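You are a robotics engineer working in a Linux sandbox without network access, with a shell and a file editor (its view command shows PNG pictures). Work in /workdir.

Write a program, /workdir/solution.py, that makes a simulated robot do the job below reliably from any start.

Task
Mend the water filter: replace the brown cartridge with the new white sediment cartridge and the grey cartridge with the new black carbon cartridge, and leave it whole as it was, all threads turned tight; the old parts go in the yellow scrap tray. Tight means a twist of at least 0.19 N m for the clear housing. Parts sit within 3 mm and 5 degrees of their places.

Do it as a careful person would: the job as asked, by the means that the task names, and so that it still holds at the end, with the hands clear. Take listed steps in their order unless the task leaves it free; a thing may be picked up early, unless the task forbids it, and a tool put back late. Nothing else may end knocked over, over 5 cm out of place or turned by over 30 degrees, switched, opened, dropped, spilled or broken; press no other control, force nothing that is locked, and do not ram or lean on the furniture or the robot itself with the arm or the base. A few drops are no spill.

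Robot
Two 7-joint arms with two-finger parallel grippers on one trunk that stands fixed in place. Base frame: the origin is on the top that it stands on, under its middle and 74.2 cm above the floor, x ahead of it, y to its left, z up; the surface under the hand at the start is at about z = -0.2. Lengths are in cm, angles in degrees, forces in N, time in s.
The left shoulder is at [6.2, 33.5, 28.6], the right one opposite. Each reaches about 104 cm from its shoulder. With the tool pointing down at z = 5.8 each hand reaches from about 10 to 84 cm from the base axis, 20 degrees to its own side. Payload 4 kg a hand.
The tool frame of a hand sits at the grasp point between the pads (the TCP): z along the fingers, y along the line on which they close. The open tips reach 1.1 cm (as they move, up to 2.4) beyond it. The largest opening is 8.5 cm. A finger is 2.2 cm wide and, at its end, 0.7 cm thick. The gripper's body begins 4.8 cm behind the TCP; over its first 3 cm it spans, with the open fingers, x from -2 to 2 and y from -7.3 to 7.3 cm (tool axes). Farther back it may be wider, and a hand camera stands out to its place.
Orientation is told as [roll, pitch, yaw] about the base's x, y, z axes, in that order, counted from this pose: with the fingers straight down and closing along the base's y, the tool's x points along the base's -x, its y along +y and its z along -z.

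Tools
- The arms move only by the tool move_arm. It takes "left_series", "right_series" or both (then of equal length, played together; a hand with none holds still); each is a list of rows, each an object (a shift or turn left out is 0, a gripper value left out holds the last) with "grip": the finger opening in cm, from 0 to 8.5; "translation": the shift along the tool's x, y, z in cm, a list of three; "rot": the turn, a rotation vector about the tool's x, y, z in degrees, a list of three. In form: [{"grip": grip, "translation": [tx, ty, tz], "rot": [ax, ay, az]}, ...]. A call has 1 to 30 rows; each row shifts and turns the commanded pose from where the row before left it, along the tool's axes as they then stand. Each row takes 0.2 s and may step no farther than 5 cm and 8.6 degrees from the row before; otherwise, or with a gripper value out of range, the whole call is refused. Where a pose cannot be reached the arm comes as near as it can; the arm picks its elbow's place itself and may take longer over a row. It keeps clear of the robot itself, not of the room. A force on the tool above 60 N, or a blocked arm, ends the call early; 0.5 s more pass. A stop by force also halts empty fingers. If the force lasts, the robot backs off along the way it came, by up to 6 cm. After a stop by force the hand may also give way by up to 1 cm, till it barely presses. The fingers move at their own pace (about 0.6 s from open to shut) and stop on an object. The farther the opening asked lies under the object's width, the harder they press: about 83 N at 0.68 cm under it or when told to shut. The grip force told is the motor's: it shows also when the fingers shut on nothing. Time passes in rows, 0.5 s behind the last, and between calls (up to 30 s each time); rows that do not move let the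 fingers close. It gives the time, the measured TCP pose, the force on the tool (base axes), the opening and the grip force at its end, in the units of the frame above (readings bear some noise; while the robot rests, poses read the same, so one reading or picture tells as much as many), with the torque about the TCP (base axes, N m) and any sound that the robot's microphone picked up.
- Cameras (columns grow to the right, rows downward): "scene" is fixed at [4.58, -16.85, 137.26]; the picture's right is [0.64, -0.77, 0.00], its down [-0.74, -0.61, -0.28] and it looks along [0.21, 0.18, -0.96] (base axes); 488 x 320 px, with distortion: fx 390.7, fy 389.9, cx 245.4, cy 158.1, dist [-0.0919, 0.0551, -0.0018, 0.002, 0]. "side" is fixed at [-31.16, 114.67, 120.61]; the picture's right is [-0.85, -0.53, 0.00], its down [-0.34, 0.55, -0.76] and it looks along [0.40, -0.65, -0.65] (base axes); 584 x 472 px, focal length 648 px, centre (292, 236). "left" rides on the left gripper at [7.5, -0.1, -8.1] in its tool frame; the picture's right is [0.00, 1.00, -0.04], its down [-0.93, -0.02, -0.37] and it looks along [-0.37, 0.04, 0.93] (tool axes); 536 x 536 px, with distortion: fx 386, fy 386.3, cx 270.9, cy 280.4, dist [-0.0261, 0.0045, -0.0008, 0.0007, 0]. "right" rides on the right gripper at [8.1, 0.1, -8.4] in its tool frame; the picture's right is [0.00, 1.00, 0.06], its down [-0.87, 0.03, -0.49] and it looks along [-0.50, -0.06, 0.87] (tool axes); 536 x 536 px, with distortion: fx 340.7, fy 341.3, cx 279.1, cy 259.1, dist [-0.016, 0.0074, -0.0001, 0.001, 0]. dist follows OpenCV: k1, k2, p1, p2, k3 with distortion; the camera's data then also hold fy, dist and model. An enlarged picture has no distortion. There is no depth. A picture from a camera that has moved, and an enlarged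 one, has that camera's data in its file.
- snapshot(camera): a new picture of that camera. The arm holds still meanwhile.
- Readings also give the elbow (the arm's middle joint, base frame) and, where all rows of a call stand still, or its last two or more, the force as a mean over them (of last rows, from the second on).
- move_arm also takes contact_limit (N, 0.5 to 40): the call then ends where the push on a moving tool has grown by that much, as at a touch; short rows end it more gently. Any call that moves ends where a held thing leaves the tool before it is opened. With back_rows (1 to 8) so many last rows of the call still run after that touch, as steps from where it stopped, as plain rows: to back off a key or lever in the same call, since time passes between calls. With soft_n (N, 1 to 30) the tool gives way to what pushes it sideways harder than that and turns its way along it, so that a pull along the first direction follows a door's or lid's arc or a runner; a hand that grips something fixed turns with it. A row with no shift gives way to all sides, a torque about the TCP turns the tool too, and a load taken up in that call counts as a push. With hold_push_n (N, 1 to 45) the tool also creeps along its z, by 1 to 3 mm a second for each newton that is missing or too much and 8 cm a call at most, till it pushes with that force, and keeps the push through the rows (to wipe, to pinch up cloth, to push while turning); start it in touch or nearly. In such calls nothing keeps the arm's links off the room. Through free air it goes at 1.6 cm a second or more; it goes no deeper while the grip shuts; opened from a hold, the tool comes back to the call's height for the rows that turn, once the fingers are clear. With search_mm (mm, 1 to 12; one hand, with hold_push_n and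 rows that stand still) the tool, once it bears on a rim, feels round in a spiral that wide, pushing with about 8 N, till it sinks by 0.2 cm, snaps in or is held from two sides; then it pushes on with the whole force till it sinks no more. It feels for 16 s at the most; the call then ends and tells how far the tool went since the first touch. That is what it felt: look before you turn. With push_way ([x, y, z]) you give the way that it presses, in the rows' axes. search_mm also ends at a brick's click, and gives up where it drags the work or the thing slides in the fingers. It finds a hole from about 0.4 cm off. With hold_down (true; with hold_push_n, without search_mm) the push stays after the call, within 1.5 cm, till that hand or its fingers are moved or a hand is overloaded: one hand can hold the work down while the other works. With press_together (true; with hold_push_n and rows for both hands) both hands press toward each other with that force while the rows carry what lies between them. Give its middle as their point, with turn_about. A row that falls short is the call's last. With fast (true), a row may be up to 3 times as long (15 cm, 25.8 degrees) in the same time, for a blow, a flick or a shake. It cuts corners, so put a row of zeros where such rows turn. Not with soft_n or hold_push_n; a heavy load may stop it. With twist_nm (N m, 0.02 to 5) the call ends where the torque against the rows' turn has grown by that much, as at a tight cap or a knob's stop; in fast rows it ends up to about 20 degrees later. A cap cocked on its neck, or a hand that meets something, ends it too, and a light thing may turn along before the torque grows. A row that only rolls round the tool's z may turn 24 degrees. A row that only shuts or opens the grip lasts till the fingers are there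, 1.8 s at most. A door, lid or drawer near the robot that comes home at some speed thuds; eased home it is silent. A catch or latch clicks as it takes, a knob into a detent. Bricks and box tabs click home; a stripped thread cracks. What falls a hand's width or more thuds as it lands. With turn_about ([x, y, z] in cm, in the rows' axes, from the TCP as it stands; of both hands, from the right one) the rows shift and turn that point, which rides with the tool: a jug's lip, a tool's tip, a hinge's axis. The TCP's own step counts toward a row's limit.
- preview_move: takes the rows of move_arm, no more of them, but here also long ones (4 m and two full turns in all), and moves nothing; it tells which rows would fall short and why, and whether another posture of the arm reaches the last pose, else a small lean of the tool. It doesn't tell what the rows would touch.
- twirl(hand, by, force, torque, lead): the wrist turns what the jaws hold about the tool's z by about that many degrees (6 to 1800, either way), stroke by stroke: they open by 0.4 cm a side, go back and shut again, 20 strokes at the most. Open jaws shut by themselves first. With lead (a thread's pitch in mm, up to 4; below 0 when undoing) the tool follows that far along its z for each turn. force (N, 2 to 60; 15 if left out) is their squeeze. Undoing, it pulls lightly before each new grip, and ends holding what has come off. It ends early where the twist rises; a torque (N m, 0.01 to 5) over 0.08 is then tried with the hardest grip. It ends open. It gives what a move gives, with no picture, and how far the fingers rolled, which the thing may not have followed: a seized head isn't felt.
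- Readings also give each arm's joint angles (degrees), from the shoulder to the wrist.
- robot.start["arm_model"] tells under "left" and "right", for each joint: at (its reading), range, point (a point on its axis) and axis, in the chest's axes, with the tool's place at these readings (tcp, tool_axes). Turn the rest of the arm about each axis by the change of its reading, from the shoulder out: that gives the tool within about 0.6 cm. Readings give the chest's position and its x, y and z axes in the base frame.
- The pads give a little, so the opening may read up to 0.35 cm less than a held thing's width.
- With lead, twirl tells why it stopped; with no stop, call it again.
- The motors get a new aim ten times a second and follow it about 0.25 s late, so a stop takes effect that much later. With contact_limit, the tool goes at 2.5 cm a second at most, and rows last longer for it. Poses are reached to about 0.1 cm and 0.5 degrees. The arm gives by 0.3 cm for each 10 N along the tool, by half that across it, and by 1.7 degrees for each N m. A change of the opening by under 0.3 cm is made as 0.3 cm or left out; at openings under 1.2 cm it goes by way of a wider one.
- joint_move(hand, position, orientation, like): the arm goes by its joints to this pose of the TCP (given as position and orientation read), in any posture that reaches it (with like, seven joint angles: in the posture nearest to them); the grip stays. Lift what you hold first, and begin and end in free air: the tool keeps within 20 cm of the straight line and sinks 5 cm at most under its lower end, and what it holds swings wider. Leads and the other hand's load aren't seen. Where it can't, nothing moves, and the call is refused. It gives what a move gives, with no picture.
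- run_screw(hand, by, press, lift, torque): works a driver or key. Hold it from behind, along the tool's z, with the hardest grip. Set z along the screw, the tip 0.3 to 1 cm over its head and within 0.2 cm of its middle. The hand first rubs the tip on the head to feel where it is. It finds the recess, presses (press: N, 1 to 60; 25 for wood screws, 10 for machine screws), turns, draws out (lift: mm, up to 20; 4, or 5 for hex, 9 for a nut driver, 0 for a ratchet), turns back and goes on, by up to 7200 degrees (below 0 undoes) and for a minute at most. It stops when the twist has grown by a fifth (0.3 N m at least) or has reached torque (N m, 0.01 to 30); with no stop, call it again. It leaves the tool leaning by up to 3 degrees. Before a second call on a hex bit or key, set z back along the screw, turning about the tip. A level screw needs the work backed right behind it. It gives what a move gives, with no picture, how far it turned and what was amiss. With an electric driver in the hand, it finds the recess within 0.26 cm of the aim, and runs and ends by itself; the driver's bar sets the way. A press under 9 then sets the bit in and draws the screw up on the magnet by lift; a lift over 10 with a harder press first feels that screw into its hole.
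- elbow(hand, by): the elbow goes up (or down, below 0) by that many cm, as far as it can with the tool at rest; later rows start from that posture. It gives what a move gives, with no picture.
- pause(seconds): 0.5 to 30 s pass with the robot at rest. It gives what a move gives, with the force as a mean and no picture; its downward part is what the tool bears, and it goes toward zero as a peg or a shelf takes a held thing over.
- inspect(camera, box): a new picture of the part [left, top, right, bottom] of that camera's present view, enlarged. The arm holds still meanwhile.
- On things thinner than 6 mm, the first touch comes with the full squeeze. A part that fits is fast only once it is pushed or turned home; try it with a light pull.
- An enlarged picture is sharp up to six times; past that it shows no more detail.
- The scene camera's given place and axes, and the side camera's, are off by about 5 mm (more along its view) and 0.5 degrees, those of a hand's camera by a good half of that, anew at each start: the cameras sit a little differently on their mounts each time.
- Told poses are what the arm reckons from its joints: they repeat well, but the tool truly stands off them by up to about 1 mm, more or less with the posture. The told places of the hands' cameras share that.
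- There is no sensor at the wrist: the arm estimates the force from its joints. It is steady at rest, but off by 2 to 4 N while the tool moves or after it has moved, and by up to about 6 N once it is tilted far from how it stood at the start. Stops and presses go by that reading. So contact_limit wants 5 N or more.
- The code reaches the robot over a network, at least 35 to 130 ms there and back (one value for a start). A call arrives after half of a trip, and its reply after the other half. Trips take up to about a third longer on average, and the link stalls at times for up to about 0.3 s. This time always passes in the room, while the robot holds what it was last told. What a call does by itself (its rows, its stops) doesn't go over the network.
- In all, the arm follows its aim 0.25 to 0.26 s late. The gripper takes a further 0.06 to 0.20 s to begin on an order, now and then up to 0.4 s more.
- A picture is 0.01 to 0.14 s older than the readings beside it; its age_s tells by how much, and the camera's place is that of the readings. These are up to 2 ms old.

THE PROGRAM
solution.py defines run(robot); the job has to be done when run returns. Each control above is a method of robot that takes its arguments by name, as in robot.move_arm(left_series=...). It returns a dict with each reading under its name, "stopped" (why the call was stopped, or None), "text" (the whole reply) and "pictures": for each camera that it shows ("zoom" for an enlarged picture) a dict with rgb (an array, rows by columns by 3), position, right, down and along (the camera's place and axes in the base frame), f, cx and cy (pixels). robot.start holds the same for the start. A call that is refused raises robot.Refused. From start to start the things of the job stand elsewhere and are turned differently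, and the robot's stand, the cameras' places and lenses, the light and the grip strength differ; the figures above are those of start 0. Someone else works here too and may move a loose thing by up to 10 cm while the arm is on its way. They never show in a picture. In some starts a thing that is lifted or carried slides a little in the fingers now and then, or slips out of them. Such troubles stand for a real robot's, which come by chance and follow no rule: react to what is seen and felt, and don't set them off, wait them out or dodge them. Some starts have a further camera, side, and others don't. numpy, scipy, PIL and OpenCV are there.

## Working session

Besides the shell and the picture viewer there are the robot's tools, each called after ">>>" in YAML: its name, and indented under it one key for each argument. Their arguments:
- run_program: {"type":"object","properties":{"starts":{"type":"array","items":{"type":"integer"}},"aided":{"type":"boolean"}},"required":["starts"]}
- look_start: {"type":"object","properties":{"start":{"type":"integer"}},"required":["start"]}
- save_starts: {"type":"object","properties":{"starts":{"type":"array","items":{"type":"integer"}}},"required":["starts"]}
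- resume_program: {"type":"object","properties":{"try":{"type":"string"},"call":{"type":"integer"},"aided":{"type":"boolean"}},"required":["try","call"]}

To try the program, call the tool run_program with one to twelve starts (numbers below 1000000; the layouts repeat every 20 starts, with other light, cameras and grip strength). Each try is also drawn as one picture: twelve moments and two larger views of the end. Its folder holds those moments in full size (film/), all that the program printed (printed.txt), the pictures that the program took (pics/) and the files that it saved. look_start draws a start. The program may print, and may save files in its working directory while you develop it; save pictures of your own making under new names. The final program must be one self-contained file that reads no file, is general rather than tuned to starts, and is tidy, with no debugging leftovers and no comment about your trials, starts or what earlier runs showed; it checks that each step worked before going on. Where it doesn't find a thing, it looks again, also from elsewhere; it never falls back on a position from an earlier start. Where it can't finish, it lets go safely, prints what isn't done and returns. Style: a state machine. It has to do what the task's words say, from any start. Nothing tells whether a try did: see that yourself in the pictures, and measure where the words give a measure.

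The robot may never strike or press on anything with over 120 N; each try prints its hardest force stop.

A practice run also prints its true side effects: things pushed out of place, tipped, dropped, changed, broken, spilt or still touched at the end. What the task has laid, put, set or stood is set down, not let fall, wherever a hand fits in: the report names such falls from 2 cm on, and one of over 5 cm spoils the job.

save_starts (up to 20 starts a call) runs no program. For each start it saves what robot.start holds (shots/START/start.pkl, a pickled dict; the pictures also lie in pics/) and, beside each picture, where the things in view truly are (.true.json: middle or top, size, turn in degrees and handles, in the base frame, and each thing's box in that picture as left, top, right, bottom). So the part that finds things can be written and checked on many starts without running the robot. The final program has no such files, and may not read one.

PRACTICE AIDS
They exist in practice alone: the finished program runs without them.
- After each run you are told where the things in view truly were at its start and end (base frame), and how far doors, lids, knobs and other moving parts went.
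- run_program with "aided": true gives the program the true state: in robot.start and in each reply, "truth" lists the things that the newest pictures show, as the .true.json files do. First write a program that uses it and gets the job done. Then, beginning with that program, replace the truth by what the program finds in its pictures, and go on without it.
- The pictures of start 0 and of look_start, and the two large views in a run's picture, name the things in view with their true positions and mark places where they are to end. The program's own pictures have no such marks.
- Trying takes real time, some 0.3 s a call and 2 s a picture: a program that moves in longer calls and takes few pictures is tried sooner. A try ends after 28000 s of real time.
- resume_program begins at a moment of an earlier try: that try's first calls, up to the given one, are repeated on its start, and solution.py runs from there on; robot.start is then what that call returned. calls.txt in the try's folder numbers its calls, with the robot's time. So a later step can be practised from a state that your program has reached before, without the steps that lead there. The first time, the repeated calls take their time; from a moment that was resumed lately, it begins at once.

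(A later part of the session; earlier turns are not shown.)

View /workdir/view/a.png

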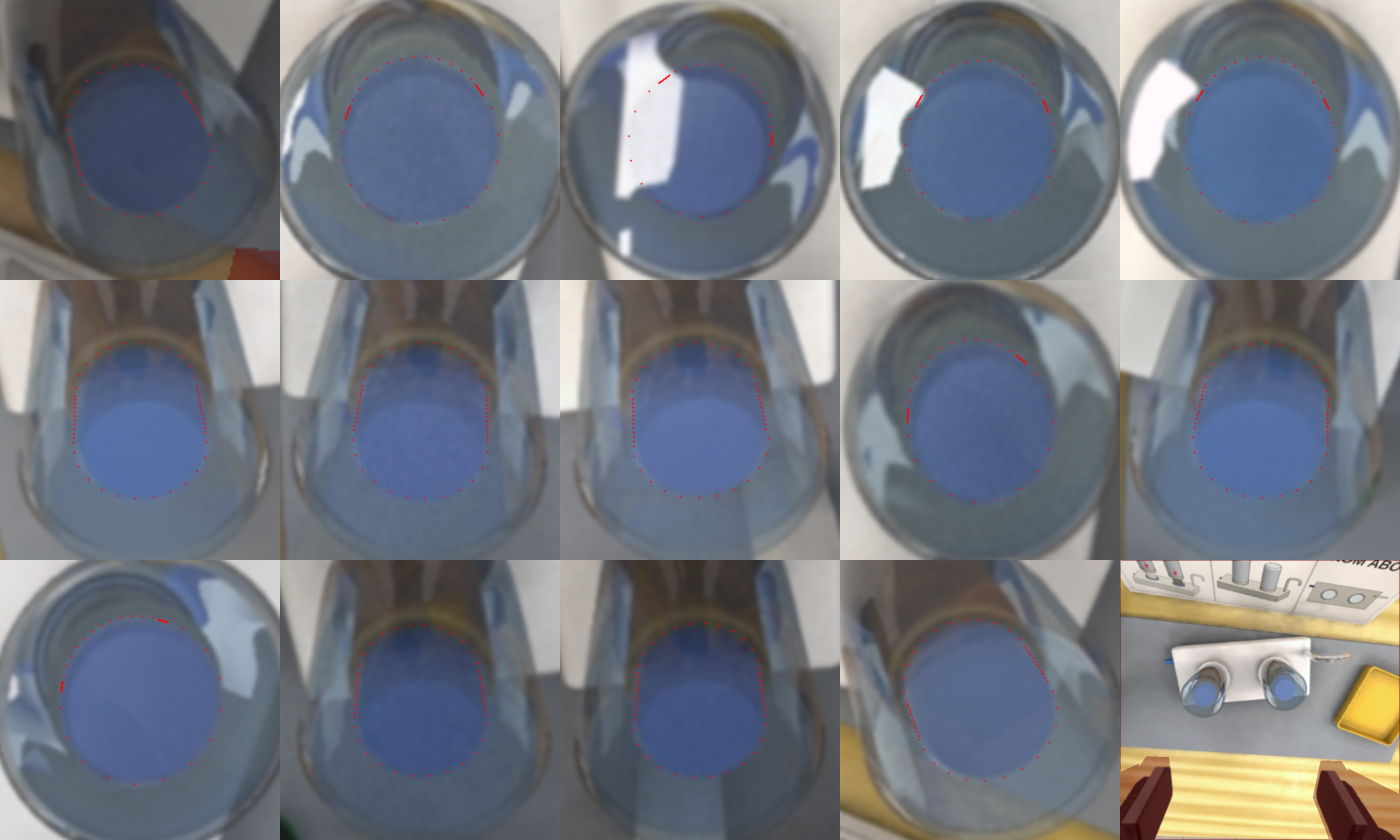

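```bash
cd /workdir && ls && wc -l src/* && cat src/a_head.py
```

```text
brief.py
dev.py
lib0.py
mo.py
mont.py
pics
pr.sh
runs
shots
show_truth.py
solution.py
src
start0
t1.py
t2.py
t3.py
t4.py
vd.py
view
  141 src/a_head.py
  109 src/b_view.py
  169 src/c_find.py
  419 total
"""Mend the water filter: swap both cartridges, scrap the old ones and close the filter again.

Lengths are in cm, angles in degrees and forces in N, in the base frame unless said otherwise.
"""
from dataclasses import dataclass, field, replace
from itertools import combinations, product

import cv2
import numpy as np
from scipy.optimize import least_squares
from scipy.spatial.transform import Rotation

UP = np.array([0.0, 0.0, 1.0])
FINGERS_DOWN = np.diag([-1.0, 1.0, -1.0])

# The filter's design at scale 1; its true scale is measured from the spacing of its seats.
SEAT_SPACING = 10.2
BASE_SIZE = (22.4, 10.2, 3.7)
POST_HEIGHT = 10.1
RING_RADIUS, RING_HEIGHT = 2.25, 0.8
THREAD_PITCH = 0.3
TRAY_SIDE, TRAY_HEIGHT = 13.6, 2.5
LEAFLET_WIDTH, LEAFLET_HEIGHT, LEAFLET_LEAN, LEAFLET_DEPTH = 42.0, 26.5, 13.5, 19.3
BOARD_THICKNESS = 1.0


class Setback(Exception):
    """A step did not work out; the state machine takes stock and tries again."""


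# ---------------------------------------------------------------- geometry

def unit(v):
    return v / np.maximum(np.linalg.norm(v, axis=-1, keepdims=True), 1e-9)


def heading(degrees):
    return np.array([np.cos(np.radians(degrees)), np.sin(np.radians(degrees)), 0.0])


def bearing(v):
    return float(np.degrees(np.arctan2(v[1], v[0])))


def level_distance(a, b):
    return float(np.hypot(a[0] - b[0], a[1] - b[1]))


def at_height(point, z):
    return np.array([point[0], point[1], z])


def turn(axis, degrees):
    return Rotation.from_rotvec(np.radians(degrees) * np.asarray(axis, float)).as_matrix()


def tool_axes(yaw, lean=0.0):
    """Tool axes with the fingers down, then tipped by `lean` about the line that they close on."""
    return turn(UP, yaw) @ FINGERS_DOWN @ turn([0, 1, 0], lean)


def _box_distance(excess):
    return np.linalg.norm(np.maximum(excess, 0), axis=-1) + np.minimum(excess.max(axis=-1), 0)


@dataclass
class Box:
    centre: np.ndarray
    axes: np.ndarray
    size: np.ndarray

    def distance(self, points):
        return _box_distance(np.abs((points - self.centre) @ self.axes) - np.asarray(self.size) / 2)


@dataclass
class Cylinder:
    centre: np.ndarray
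    axis: np.ndarray
    radius: float
    height: float

    @property
    def top(self):
        return self.centre + self.axis * self.height / 2

    @property
    def foot(self):
        return self.centre - self.axis * self.height / 2

    @property
    def upright(self):
        return abs(self.axis[2]) > 0.9

    def distance(self, points):
        offset = points - self.centre
        along = offset @ self.axis
        across = np.linalg.norm(offset - along[..., None] * self.axis, axis=-1)
        return _box_distance(np.stack([across - self.radius, np.abs(along) - self.height / 2], -1))

    def out_of(self, origin, axes):
        """This cylinder, given in a frame with that origin and those axes, in the base frame."""
        return replace(self, centre=origin + axes @ self.centre, axis=axes @ self.axis)

    def into(self, origin, axes):
        return replace(self, centre=(self.centre - origin) @ axes, axis=self.axis @ axes)

    def outline(self, eye, grown=0.0, count=12):
        """Points round the silhouette seen from `eye`: foot arc, side, top arc, side.

        Centre and axis may be stacks of many poses.
        """
        radius, half = self.radius + grown, self.height / 2 + grown
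        centre, axis = self.centre[..., None, :], self.axis[..., None, :]
        rise = np.sum((eye - centre) * axis, -1, keepdims=True)
        across = eye - centre - rise * axis + 1e-6
        facing = unit(across)
        sideways = np.cross(axis, facing)
        tangent = np.arccos(np.minimum(radius / np.linalg.norm(across, axis=-1, keepdims=True), 0.999))
        run = np.linspace(-1, 1, 2 * count + 1)[1::2, None]

        def point(angle, level):
            return centre + level * axis + radius * (np.cos(angle) * facing + np.sin(angle) * sideways)

        def arc(end):
            far_side = np.pi + end * run * (np.pi - tangent)
            return point(np.where(rise * end > half, far_side, -end * run * tangent), end * half)

        return np.concatenate([arc(-1), point(tangent, run * half), arc(1), point(-tangent, -run * half)], -2)

    def circle(self, radius, count=24):
        """Points round a circle on the top face."""
        first = unit(np.cross(self.axis, [0.6, 0.8, 0.1]))
        angle = np.linspace(0, 2 * np.pi, count, endpoint=False)[:, None]
        return self.top + radius * (np.cos(angle) * first + np.sin(angle) * np.cross(self.axis, first))


def standing(foot, radius, height):
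    return Cylinder(foot + UP * height / 2, UP, radius, height)
```

```bash
cd /workdir && cat src/b_view.py src/c_find.py
```

```text
# ---------------------------------------------------------------- pictures

def ramp(value, low, high):
    return np.clip((value - low) / (high - low), 0, 1)


def fingertip(opening):
    """How far the fingertips reach beyond the TCP."""
    return float(np.sqrt(5.715 ** 2 - (opening / 2 - 0.49) ** 2) - 3.25)


class View:
    """A picture freed of lens distortion and colour cast, and the place it was taken from."""

    def __init__(self, picture, mount=None):
        self.focal = np.array([picture["f"], picture.get("fy", picture["f"])])
        self.middle = np.array([picture["cx"], picture["cy"]]) - 0.5
        lens = np.array([[self.focal[0], 0, self.middle[0]], [0, self.focal[1], self.middle[1]], [0, 0, 1]])
        distortion = np.asarray(picture.get("dist", np.zeros(5)), float)
        rgb = cv2.undistort(np.asarray(picture["rgb"], np.float32) + 8, lens, distortion)
        self.shown = cv2.erode((rgb.min(-1) > 7).astype(np.uint8), np.ones((5, 5)), borderValue=0)
        self.log = np.log(np.maximum(cv2.GaussianBlur(rgb, (0, 0), 0.8), 8))
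        cast = np.zeros(3, np.float32)
        pixels = self.log[::4, ::4].reshape(-1, 3)
        for spread in (0.35, 0.2, 0.15):
            grey = pixels[(np.ptp(pixels - cast, axis=1) < spread) & (pixels.mean(1) > 4.3)]
            if len(grey) > 300:
                cast = np.median(grey - grey.mean(1, keepdims=True), 0)
        self.log -= cast
        self.rgb = np.exp(self.log)
        self.told_origin = np.asarray(picture["position"], float)
        self.told_axes = np.column_stack([picture["right"], picture["down"], picture["along"]])
        self.mount = np.zeros(6) if mount is None else mount
        self._colours = {}

    @property
    def origin(self):
        return self.told_origin + self.told_axes @ self.mount[:3]

    @property
    def axes(self):
        return self.told_axes @ cv2.Rodrigues(np.radians(self.mount[3:]))[0]

    def project(self, points):
        local = (points - self.origin) @ self.axes
        return local[..., :2] / np.maximum(local[..., 2:], 0.1) * self.focal + self.middle

    def sample(self, image, pixels):
        flat = np.clip(pixels, -9, 9999).reshape(-1, 2).astype(np.float32)
        padded = np.concatenate([flat, np.zeros((256 - len(flat) % 256, 2), np.float32)])
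        values = cv2.remap(image, padded.reshape(-1, 256, 2), None, cv2.INTER_LINEAR)
        return values.reshape(len(padded), -1)[:len(flat)].reshape(pixels.shape[:-1] + image.shape[2:])

    def shows(self, pixels):
        return self.sample(self.shown, pixels) > 0

    def look_up(self, colour, points):
        """How much of a colour there is at these points, and whether they are in view."""
        pixels = self.project(points)
        return self.sample(self.colour(colour), pixels), self.shows(pixels)

    def hide_balls(self, centres, radii):
        for centre, radius in zip(centres, radii):
            depth = (centre - self.origin) @ self.axes[:, 2]
            if depth > radius + 2:
                column, row = self.project(centre)
                cv2.circle(self.shown, (int(column), int(row)), int(radius / depth * self.focal[0]) + 2, 0, -1)

    def hide_hull(self, points):
        cv2.fillConvexPoly(self.shown, cv2.convexHull(self.project(points).astype(np.int32)), 0)

    def hide_fingers(self, position, axes, opening):
        tip, gap = fingertip(opening), opening / 2
        for side in (-1, 1):
            pad = [(x, side * (gap + y), tip + z) for x in (-1.3, 1.3) for y in (-0.15, 1.0) for z in (0.2, -4.0)]
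            link = [(x, side * (gap + y), tip + z) for x in (-1.6, 1.6)
                    for y, z in ((0.9, -0.8), (0.4, -4.0), (0.4, -7.5), (4.2, -7.5), (3.8, -4.0))]
            for shape in (pad, link):
                self.hide_hull(position + np.array(shape) @ axes.T)
        self.hide_hull(position + np.array(list(product((-3, 3), (-5, 5), (-4.8, -7)))) @ axes.T)

    def colour(self, name):
        """A map, from 0 to 1, of how well each pixel has the named colour."""
        if name not in self._colours:
            self._colours[name] = self._make_colour(name).astype(np.float32)
        return self._colours[name]

    def _make_colour(self, name):
        red, green, blue = np.moveaxis(self.log, -1, 0)
        light = self.log.mean(-1)
        if name == "blue":
            return ramp(np.minimum(0.6 * (blue - red), blue - green), 0.12, 0.42)
        if name == "green":
            return ramp(green - np.maximum(red, blue), 0.1, 0.35)
        if name == "yellow":
            return ramp(np.minimum(red, green) - blue, 0.6, 1.15) * ramp(light, 3.7, 4.0)
        if name == "neutral":
            return ramp(np.ptp(self.log, axis=-1), 0.38, 0.22)
        if name == "white":
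            return self.colour("neutral") * ramp(light, 4.6, 5.4)
        if name == "black":
            return np.maximum(ramp(self.log.max(-1), 4.6, 4.0), self.colour("green"))
        if name == "brown":
            return ramp(red - blue, 0.0, 0.6)
        if name == "dark":
            return ramp(light, 5.4, 3.0)
        raise KeyError(name)


# ---------------------------------------------------------------- finding things

def grid(centre, reach, step):
    span = np.arange(-reach, reach + step / 2, step)
    return np.asarray(centre, float) + np.array([(x, y, 0.0) for x in span for y in span])


def colour_share(views, colour, points):
    """The mean amount of a colour at each point over the views that show it, and their number."""
    values, shown = map(np.array, zip(*(view.look_up(colour, points) for view in views)))
    return (values * shown).sum(0) / np.maximum(shown.sum(0), 1), shown.sum(0)


def contrast(view, colour, inside, outside):
    """For stacks of point pairs across an outline: how much more colour lies inside, and the share in view."""
    (inner, inner_shown), (outer, outer_shown) = view.look_up(colour, inside), view.look_up(colour, outside)
    shown = inner_shown & outer_shown
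    step = np.clip((inner - outer) / 0.3, -1, 1)
    return (step * shown).sum(-1) / np.maximum(shown.sum(-1), 1), shown.mean(-1)


def pooled(contrasts):
    """One score from several views; an outline that is hardly in view scores low."""
    scores, shares = map(np.array, zip(*contrasts))
    weights = shares ** 2
    return (scores * weights).sum(0) / (weights.sum(0) + 0.3)


def outline_score(views, colour, shape):
    return pooled(contrast(view, colour, shape.outline(view.origin, -0.35, 7), shape.outline(view.origin, 0.5, 7))
                  for view in views)


def best_poses(views, colour, radius, height, centres, axes, most=4):
    """The best few distinct poses of a cylinder among all pairs of these centres and axes."""
    share, seen = colour_share(views, colour, centres)
    centres = centres[np.argsort(-share * np.minimum(seen, 2))[:60000 // len(axes)]]
    centres = centres[colour_share(views, colour, centres)[0] > 0.15]
    if not len(centres):
        return []
    stack = Cylinder(np.repeat(centres, len(axes), 0), np.tile(axes, (len(centres), 1)), radius, height)
    scores = outline_score(views, colour, stack)
    found = []
    while len(found) < most and scores.max() > 0.1:
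        best = int(np.argmax(scores))
        found.append((float(scores[best]), Cylinder(stack.centre[best], stack.axis[best], radius, height)))
        scores[np.linalg.norm(stack.centre - stack.centre[best], axis=1) < 2 * radius] = 0
    return found


def find_edges(view, colour, curve, reach):
    """Where a colour ends, sought across a closed curve: the pixels, their normals and weights."""
    pixels = view.project(curve)
    tangents = unit(np.roll(pixels, -1, 0) - np.roll(pixels, 1, 0))
    normals = tangents[:, ::-1] * [1, -1]
    normals *= np.sign(np.sum(normals * (pixels - pixels.mean(0))))
    span = max(3.0, reach * view.focal[0] / np.linalg.norm(curve.mean(0) - view.origin))
    offsets = np.arange(-round(span) - 4, round(span) + 4.25, 0.5)
    lines = pixels[:, None] + offsets[:, None] * normals[:, None]
    amount, rgb, shown = view.sample(view.colour(colour), lines), view.sample(view.rgb, lines), view.shows(lines)
    offsets = offsets[4:-4]
    fall = (amount[:, :-8] - amount[:, 8:]) * (shown[:, :-8] & shown[:, 8:])
    rough = np.argmax(fall * np.exp(-0.5 * (offsets / span) ** 2), 1)
    change = np.linalg.norm(rgb[:, 2:-6] - rgb[:, 6:-2], axis=-1)
    change *= np.abs(offsets - offsets[rough, None]) <= 2
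    peak = np.maximum(change - 0.7 * change.max(1, keepdims=True), 0) + 1e-9
    exact = (peak * offsets).sum(1) / peak.sum(1)
    weights = ramp(fall[np.arange(len(fall)), rough], 0.04, 0.25) * view.shows(pixels)
    return pixels + exact[:, None] * normals, normals, weights


def fit_curves(curves, spreads, reaches=(0.7, 0.4, 0.2, 0.15)):
    """Shift a model until its curves lie on the pictures' edges.

    `curves(change)` lists (view, colour, closed curve); `spreads` tells how far each entry of the
    change is expected to go. Returns the change and the share of the visible curves found.
    """
    spreads = np.asarray(spreads, float)
    change = np.zeros(len(spreads))
    for reach in reaches:
        edges = [find_edges(view, colour, curve, reach) for view, colour, curve in curves(change)]
        weights = np.concatenate([weight for _, _, weight in edges])

        def misses(trial):
            return np.concatenate([np.sum((view.project(curve) - pixels) * normals, 1)
                                   for (view, _, curve), (pixels, normals, _) in zip(curves(trial), edges)])

        def residuals(trial):
            miss, softness = misses(trial), 4 * reach
            softened = np.sign(miss) * softness * np.sqrt(np.log1p((miss / softness) ** 2))
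            return np.concatenate([weights * softened, trial / spreads])

        change = least_squares(residuals, change, x_scale=spreads, diff_step=None, max_nfev=12).x
    shown = sum(view.shows(view.project(curve)).sum() for view, _, curve in curves(change))
    return change, float(np.sum((weights > 0.3) & (np.abs(misses(change)) < 2)) / max(shown, 12))


def find_seated_caps(views):
    """The two blue caps inside the housings, or None."""
    places = grid([42, 0, 0], 36, 0.6)
    centres = np.concatenate([places + UP * z for z in np.arange(13.0, 17.6, 0.75)])
    found = best_poses(views, "blue", 1.6, 2.0, centres, UP[None], most=6)
    pairs = [(one + other, a, b) for (one, a), (other, b) in combinations(found, 2)
             if min(one, other) > 0.35 and 8.8 < level_distance(a.centre, b.centre) < 13
             and abs(a.centre[2] - b.centre[2]) < 1.6]
    return max(pairs, key=lambda pair: pair[0])[1:] if pairs else None


def fit_seated_caps(views, caps, mounts=()):
    """Refine both caps' places together, and with them the errors of the given camera mounts."""
    known = [mount.copy() for mount in mounts]

    def shapes(change):
        for index, mount in enumerate(mounts):
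            mount[:] = known[index] + change[6 + 6 * index:12 + 6 * index]
        z = np.mean([cap.centre[2] for cap in caps]) + change[4]
        centres = [at_height(cap.centre[:2] + change[2 * i:2 * i + 2], z) for i, cap in enumerate(caps)]
        scale = level_distance(*centres) / SEAT_SPACING
        return [Cylinder(centre, UP, CAP.radius * scale + change[5], CAP.height * scale) for centre in centres]

    def curves(change):
        return [(view, "blue", cap.outline(view.origin)) for cap in shapes(change) for view in views]

    change, support = fit_curves(curves, [0.6] * 5 + [0.05] + [0.3] * 6 * len(mounts))
    return shapes(change), support


def find_tray(views, floor, around, reach):
    """The yellow tray as a box, or None."""
    rim = floor + TRAY_HEIGHT
    run = np.linspace(-0.8, 0.8, 7)
    square = np.array([point for t in run for point in ((t, -1, 0), (t, 1, 0), (-1, t, 0), (1, t, 0))])
    centres = grid(at_height(around, rim - 0.5), reach, 0.7)
    share, seen = colour_share(views, "yellow", centres)
    centres = centres[np.argsort(-share * np.minimum(seen, 2))[:700]]
    best = (0.45, None, None)
    for yaw in range(0, 90, 5):
        edge = square @ turn(UP, yaw).T
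        inside, outside = (centres[:, None] + edge * (TRAY_SIDE / 2 + margin) for margin in (-1.0, 1.0))
        scores = pooled(contrast(view, "yellow", inside, outside) for view in views)
        if scores.max() > best[0]:
            best = (scores.max(), centres[scores > scores.max() - 0.02].mean(0), yaw)
    _, centre, yaw = best
    if centre is None:
        return None
    return Box(at_height(centre, floor + TRAY_HEIGHT / 2), turn(UP, yaw), (TRAY_SIDE, TRAY_SIDE, TRAY_HEIGHT))


def find_leaflet(views, table, base):
    """The middle of the leaflet's foot and the way it leans, or None."""
    slope = np.array([LEAFLET_LEAN, 0, LEAFLET_HEIGHT])
    half = LEAFLET_WIDTH / 2
    inside = [slope * 0.03 + (0, y, 0) for y in np.linspace(1 - half, half - 1, 16)]
    outside = [(-0.8, y, 0) for y in np.linspace(1 - half, half - 1, 16)]
    for side, share in product((-1, 1), np.linspace(0.04, 0.5, 8)):
        inside.append(slope * share + (0, side * (half - 0.8), 0))
        outside.append(slope * share + (0, side * (half + 0.8), 0))
    shifts = np.array(list(product(np.arange(4, 24, 0.8), np.arange(-16, 16, 0.8), [0])))
    best = (0.3, None, None)
    for side, skew in product((90, -90), range(-32, 33, 2)):
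        axes = turn(UP, bearing(base.axes[:, 0]) + side + skew)
        feet = at_height(base.centre, table) + shifts @ axes.T
        inner, outer = (feet[:, None] + np.array(points) @ axes.T for points in (inside, outside))
        scores = pooled(contrast(view, "white", inner, outer) for view in views)
        if scores.max() > best[0]:
            best = (scores.max(), feet[np.argmax(scores)], axes[:, 0])
    return None if best[1] is None else best[1:]
```

```bash
cd /workdir && cat lib0.py dev.py t4.py vd.py; cat solution.py | tail -60; nproc; free -g
```

```text
import numpy as np, cv2, pickle
from scipy.spatial.transform import Rotation as Rot
R0=np.diag([-1.,1.,-1.])
def ori(rpy): return Rot.from_euler('xyz',rpy,degrees=True).as_matrix()@R0
def rpy(R): return Rot.from_matrix(R@R0.T).as_euler('xyz',degrees=True)
class B:
    def __init__(s,robot):
        s.r=robot; s.last=robot.start; s.n=0
    def pose(s,h): return np.array(s.last[h+'_position'],float), ori(s.last[h+'_orientation'])
    def rows(s,h,p,R=None,grip=None,step=4.,rs=8.):
        p0,Ra=s.pose(h)
        if R is None: R=Ra
        p=np.array(p,float)
        rv=Rot.from_matrix(Ra.T@R).as_rotvec()
        n=int(max(1,np.ceil(np.linalg.norm(p-p0)/step),np.ceil(np.degrees(np.linalg.norm(rv))/rs)))
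        out=[];Rc=Ra
        for i in range(n):
            r={'translation':list(map(float,Rc.T@(p-p0)/n)),'rot':list(map(float,np.degrees(rv)/n))}
            if grip is not None: r['grip']=grip
            out.append(r); Rc=Rc@Rot.from_rotvec(rv/n).as_matrix()
        return out
    def call(s,name,show=True,**k):
        s.last=getattr(s.r,name)(**k) if name not in('snapshot','inspect','preview_move') else s.last
        return s.last
    def show(s,h,tag=''):
        L=s.last
        print(tag,'t',L['t'],L[h+'_position'],L[h+'_orientation'],'F',L[h+'_contact_force'],'T',L[h+'_wrist_torque'],'w',L[h+'_width'],'g',L[h+'_grip_force'],'j',[round(a) for a in L[h+'_joint angles']] if tag!='raw' else '','STOP',L['stopped'],extra(L))
    def go(s,h,p,R=None,grip=None,step=4.,**k):
        rows=s.rows(h,p,R,grip,step)
        for i in range(0,len(rows),30):
            s.last=s.r.move_arm(**{h+'_series':rows[i:i+30]},**k)
            if s.last['stopped']: break
        s.show(h,'go'); return s.last
    def raw(s,h,rows,**k):
        s.last=s.r.move_arm(**{h+'_series':rows},**k); s.show(h,'raw'); return s.last
    def grip(s,h,g):
        return s.raw(h,[{'grip':g}])
    def save(s,name,pic):
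        cv2.imwrite(name+'.png',pic['rgb'][:,:,::-1]); pickle.dump(pic,open(name+'.pkl','wb'))
def things(rep,name):
    T=rep['truth']
    if isinstance(T,dict): T=T['things']
    return [t for t in T if t['name']==name]
def tr(robot,cam='side',names=('clear housing','blue end cap','brown cartridge','grey cartridge','white sediment cartridge','black carbon cartridge','water filter base')):
    r=robot.snapshot(camera=cam)
    T=r['truth']
    if isinstance(T,dict): T=T['things']
    print('   TRUTH',[(t['name'][:7],t['centre'],t['yaw'],t['tilt']) for t in T if t['name'] in names])
    return r
def extra(r):
    return [l for l in r['text'].split('\n') if not l.startswith(('left_','right_','chest','t:','stopped')) and 'joints allow' not in l]

def down(yaw,tilt=0,az=0):
    """tool leaning by tilt with the wrist toward azimuth az"""
    a=np.radians(az); ax=np.array([-np.sin(a),np.cos(a),0])
    return Rot.from_rotvec(ax*np.radians(tilt)).as_matrix()@ori([0,0,yaw])
def fine(b,h,p,R,n=3):
    for i in range(n): b.go(h,p,R)
def ik(h,p,R):
    sg=1 if h=='left' else -1
    W=np.array(p)-30.95*R[:,2]-[6,33*sg,28.56]
    az=np.arctan2(W[1],W[0]); d=np.linalg.norm(W); a,b=42.08,31.43
    j4=np.arccos(np.clip((d*d-a*a-b*b)/(2*a*b),-1,1))
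    j2=np.arctan2(np.hypot(W[0],W[1]),W[2])-np.arctan2(b*np.sin(j4),a+b*np.cos(j4))
    M=Rot.from_euler('ZY',[az,j2+j4]).as_matrix().T@R@np.diag([-1,-1,1.])
    e=Rot.from_matrix(M).as_euler('ZYZ')
    return np.degrees([-sg*az,j2,0,j4,sg*e[0],e[1],sg*e[2]])
def jm(b,h,p,R):
    q=ik(h,p,R)
    b.last=b.r.joint_move(hand=h,position=list(map(float,p)),orientation=list(map(float,rpy(R))),like=list(map(float,q)))
    b.show(h,'jm'); 
import glob,pickle,time,sys
import numpy as np
np.set_printoptions(precision=2,suppress=True,linewidth=200)
for f in sorted(glob.glob('/workdir/src/[a-y]_*.py')): exec(compile(open(f).read(),f,'exec'))
from vd import mont
def tt(T,name):
    if isinstance(T,dict): T=T['things']
    return [t for t in T if t['name']==name]
def mk(c,p,r,mounts):
    v=View(p,mounts.get(c))
    if c in('left','right'):
        R=Rotation.from_euler('xyz',r[c+'_orientation'],degrees=True).as_matrix()@FINGERS_DOWN
        v.hide_fingers(np.array(r[c+'_position']),R,r[c+'_width'])
    return v
def img(v): return np.clip((v.rgb-8)*(0.6+0.4*v.shown[...,None])+np.array([40,0,0])*(1-v.shown[...,None]),0,255).astype(np.uint8)
def crop(v,curves,pad=25,size=400,base=None):
    P=[v.project(c) for c in curves]; A=np.concatenate(P); c=(A.min(0)+A.max(0))/2; h=np.ptp(A,axis=0).max()/2+pad; k=size/2/h
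    M=np.array([[k,0,size/2-k*c[0]],[0,k,size/2-k*c[1]]]); I=cv2.warpAffine(img(v) if base is None else base,M,(size,size),flags=cv2.INTER_CUBIC)
    for p,col in zip(P,[(255,0,0),(0,255,0),(255,255,0),(255,0,255)]*3):
        for q in p: cv2.circle(I,tuple(np.round(M@[*q,1]).astype(int).tolist()),1,col,-1)
    return I
exec(open('dev.py').read())
class CAP: radius=1.48; height=1.9
I=[]
for f in sorted(glob.glob('runs/01[23]*/data.pkl')):
    D=pickle.load(open(f,'rb')); M={'left':np.zeros(6),'right':np.zeros(6)}; t0=time.time()
    V=[mk(*a,M) for a in D['survey']]
    caps=find_seated_caps(V); t1=time.time()
    TC=np.array([t['centre'] for t in tt(D['truth'],'blue end cap')])
    err=lambda caps:np.concatenate([c.centre-TC[np.argmin(np.linalg.norm(TC-c.centre,axis=1))] for c in caps])
    C=[mk(*a,M) for a in D['cal_left']+D['cal_right']]
    caps1,s1=fit_seated_caps(V[:8],caps,list(M.values())); m1=np.concatenate(list(M.values()))
    for m in M.values(): m[:]=0
    caps2,s=fit_seated_caps(C+V[:8],caps,list(M.values())); t2=time.time()
    print(f[9:17],err(caps1),err(caps2),round(s,2),round(caps2[0].radius/caps2[0].height*1.9,2),M['left'],np.abs(m1-np.concatenate(list(M.values()))).max().round(2),round(t1-t0,1),round(t2-t1,1))
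    I+=[crop(C[3],[caps2[0].outline(C[3].origin)])]
mont(I+[img(C[0])],5,1400)
import pickle,sys,glob,cv2,numpy as np
def mont(I,n=5,W=1500,out='view/a.png'):
    J=[]
    for i in I:
        k=536/max(i.shape[:2]); i=cv2.resize(i,None,fx=k,fy=k,interpolation=cv2.INTER_LINEAR)
        if i.ndim==2: i=np.dstack([i]*3)
        c=np.zeros((536,536,3),np.uint8); c[:i.shape[0],:i.shape[1]]=i[:536,:536]; J.append(c)
    while len(J)%n: J.append(J[0]*0)
    M=np.vstack([np.hstack(J[i:i+n]) for i in range(0,len(J),n)])
    k=min(1,W/M.shape[1]); cv2.imwrite(out,cv2.resize(M,None,fx=k,fy=k,interpolation=cv2.INTER_AREA)[:,:,::-1])
if __name__=='__main__':
    D=pickle.load(open(glob.glob('runs/'+sys.argv[1]+'/data.pkl')[0],'rb'))
    mont([p['rgb'] for k in sys.argv[2:] for c,p,r in D[k]],4,1400)
    def grip(s,h,g):
        return s.raw(h,[{'grip':g}])
    def save(s,name,pic):
        cv2.imwrite(name+'.png',pic['rgb'][:,:,::-1]); pickle.dump(pic,open(name+'.pkl','wb'))
def things(rep,name):
    T=rep['truth']
    if isinstance(T,dict): T=T['things']
    return [t for t in T if t['name']==name]
def tr(robot,cam='side',names=('clear housing','blue end cap','brown cartridge','grey cartridge','white sediment cartridge','black carbon cartridge','water filter base')):
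    r=robot.snapshot(camera=cam)
    T=r['truth']
    if isinstance(T,dict): T=T['things']
    print('   TRUTH',[(t['name'][:7],t['centre'],t['yaw'],t['tilt']) for t in T if t['name'] in names])
    return r
def extra(r):
    return [l for l in r['text'].split('\n') if not l.startswith(('left_','right_','chest','t:','stopped')) and 'joints allow' not in l]

def down(yaw,tilt=0,az=0):
    """tool leaning by tilt with the wrist toward azimuth az"""
    a=np.radians(az); ax=np.array([-np.sin(a),np.cos(a),0])
    return Rot.from_rotvec(ax*np.radians(tilt)).as_matrix()@ori([0,0,yaw])
def fine(b,h,p,R,n=3):
    for i in range(n): b.go(h,p,R)
def ik(h,p,R):
    sg=1 if h=='left' else -1
    W=np.array(p)-30.95*R[:,2]-[6,33*sg,28.56]
    az=np.arctan2(W[1],W[0]); d=np.linalg.norm(W); a,b=42.08,31.43
    j4=np.arccos(np.clip((d*d-a*a-b*b)/(2*a*b),-1,1))
    j2=np.arctan2(np.hypot(W[0],W[1]),W[2])-np.arctan2(b*np.sin(j4),a+b*np.cos(j4))
    M=Rot.from_euler('ZY',[az,j2+j4]).as_matrix().T@R@np.diag([-1,-1,1.])
    e=Rot.from_matrix(M).as_euler('ZYZ')
    return np.degrees([-sg*az,j2,0,j4,sg*e[0],e[1],sg*e[2]])
def jm(b,h,p,R):
    q=ik(h,p,R)
    b.last=b.r.joint_move(hand=h,position=list(map(float,p)),orientation=list(map(float,rpy(R))),like=list(map(float,q)))
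    b.show(h,'jm'); 
import time
def run(robot):
    b=B(robot); D={'start':robot.start['pictures']}; t0=time.time()
    b.show=lambda *a:None
    T=robot.start['truth']; D['truth']=T
    def snap(c,k): D.setdefault(k,[]).append((c,robot.snapshot(camera=c)['pictures'][c],{a:v for a,v in b.last.items() if a not in('pictures','truth','text')}))
    for h,sg in(('left',1),('right',-1)):
        jm(b,h,[31,18*sg,37],down(10*sg))
    for h,sg in(('left',1),('right',-1)):
        for yaw in (10,100,190,280):
            jm(b,h,[31,18*sg,37],down(yaw*sg)); snap(h,'survey')
    for h,sg in(('left',1),('right',-1)):
        jm(b,h,[22,28*sg,37],down(280*sg))
    snap('scene','survey')
    caps=np.array([t['centre'] for t in things(robot.start,'blue end cap')])
    m=caps.mean(0)+[0,0,10]
    for h,sg in(('right',-1),('left',1)):
        az=np.degrees(np.arctan2(m[1]-33*sg,m[0]-6))
        for k,(yaw,tilt,dz) in enumerate(((300,0,8),(300,0,0),(220,0,0),(140,0,0),(60,0,0),(100,20,0),(180,20,0))):
            R=down(az+yaw*sg,tilt,az+180)
            try: jm(b,h,m-[0,0,10]-R[:,2]*(10+dz),R); snap(h,'cal_'+h)
            except robot.Refused as e: print(h,k,e)
        jm(b,h,[22,28*sg,37],down(180*sg))
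    pickle.dump(D,open('data.pkl','wb')); print('real',time.time()-t0)
2
               total        used        free      shared  buff/cache   available
Mem:               3           0           3           0           0           3
Swap:              0           0           0
```

View /workdir/start0/pics/000_side.png

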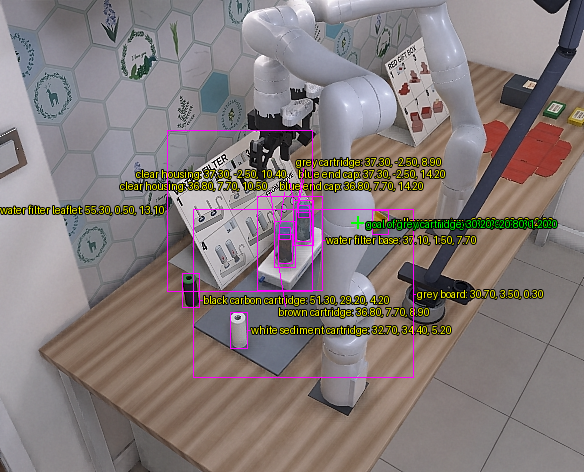

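```bash
cd /workdir && python3 vd.py 012_start7 survey && cat brief.py && python3 -c "
import pickle
D=pickle.load(open('runs/012_start7/data.pkl','rb'))
for t in (D['truth']['things'] if isinstance(D['truth'],dict) else D['truth']): print(t)
"; ls runs
```

```text
import json,glob,pickle,sys
def truth(s):
    th={}
    for f in sorted(glob.glob(f'shots/{s}/pics/*.true.json')):
        for t in json.load(open(f))['things']:
            c=t.get('centre',t.get('top'))
            th[(t['name'],tuple(c))]=t
    return list(th.values())
if __name__=='__main__':
  for s in map(int,sys.argv[1:]):
    d=pickle.load(open(f'shots/{s}/start.pkl','rb'))
    T=truth(s)
    o=f"{s} {'S' if 'side' in d['pictures'] else '-'}"
    for n,k in (('brown cartridge','br'),('grey cartridge','gr'),('white sediment cartridge','W'),('black carbon cartridge','B'),('yellow scrap tray','T'),('water filter leaflet','L')):
        for t in T:
            if t['name']==n:
                o+=f" {k}({t['centre'][0]:.0f},{t['centre'][1]:.0f})"+(f"LY{t['yaw']:.0f}/{t['tilt']}" if t['tilt'] else '')+(f"h{t['size'][2]}" if k=='br' else '')
    known={'brown cartridge','grey cartridge','white sediment cartridge','black carbon cartridge','yellow scrap tray','water filter leaflet','scrap','blue end cap','clear housing','grey board','water filter base'}
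    o+=' '+str([ (t['name'],t.get('centre')) for t in T if t['name'] not in known])
    print(o)
{'name': 'white sediment cartridge', 'centre': [36.8, 25.1, 4.8], 'size': [3.6, 3.4, 9.0], 'yaw': -82.0, 'tilt': 0, 'foot_top_z': [0.3, 9.3]}
{'name': 'black carbon cartridge', 'centre': [60.4, 20.0, 1.1], 'size': [3.6, 3.4, 9.0], 'yaw': 84.0, 'tilt': 90, 'foot_top_z': [-1.2, 3.3]}
{'name': 'blue end cap', 'centre': [37.4, -0.8, 14.1], 'size': [3.0, 3.0, 1.9], 'yaw': -80.0, 'tilt': 0, 'foot_top_z': [13.1, 15.0]}
{'name': 'clear housing', 'centre': [37.4, -0.8, 10.1], 'size': [5.5, 5.4, 11.9], 'yaw': -10.0, 'tilt': 0, 'foot_top_z': [4.2, 16.1]}
{'name': 'blue end cap', 'centre': [39.2, -11.1, 14.1], 'size': [3.0, 3.0, 1.9], 'yaw': -80.0, 'tilt': 0, 'foot_top_z': [13.1, 15.0]}
{'name': 'clear housing', 'centre': [39.2, -11.1, 10.2], 'size': [5.5, 5.4, 11.9], 'yaw': 52.0, 'tilt': 0, 'foot_top_z': [4.2, 16.1]}
{'name': 'brown cartridge', 'centre': [37.4, -0.8, 8.6], 'size': [3.6, 3.4, 9.0], 'yaw': -80.0, 'tilt': 0, 'foot_top_z': [4.1, 13.1]}
{'name': 'grey cartridge', 'centre': [39.2, -11.1, 8.6], 'size': [3.6, 3.4, 9.0], 'yaw': -80.0, 'tilt': 0, 'foot_top_z': [4.1, 13.1]}
{'name': 'scrap', 'top': [32.2, -29.3, 0.7], 'size': [13.1, 13.8], 'yaw': 77.0}
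{'name': 'water filter leaflet', 'centre': [60.7, -7.4, 12.6], 'size': [42.0, 19.3, 26.5], 'yaw': -99.0, 'tilt': 0, 'foot_top_z': [-0.6, 25.9]}
{'name': 'water filter base', 'centre': [38.5, -7.0, 7.4], 'size': [29.2, 10.4, 14.1], 'yaw': -80.0, 'tilt': 0, 'foot_top_z': [0.3, 14.4]}
{'name': 'yellow scrap tray', 'centre': [32.2, -29.3, 1.5], 'size': [13.8, 14.4, 2.4], 'yaw': 77.0, 'tilt': 0, 'foot_top_z': [0.3, 2.7]}
{'name': 'grey board', 'centre': [35.0, -3.7, -0.2], 'size': [69.0, 28.0, 1.0], 'yaw': -97.0, 'tilt': 0, 'foot_top_z': [-0.6, 0.3]}
003_start0
004_start0
005_start0
006_start0
007_start0
008_start0
009_start0
010_start0
011_start0
012_start10
012_start4
012_start7
012_start9
013_start100
013_start101
013_start102
013_start105
013_start106
013_start111
013_start114
013_start115
013_start116
013_start130
```

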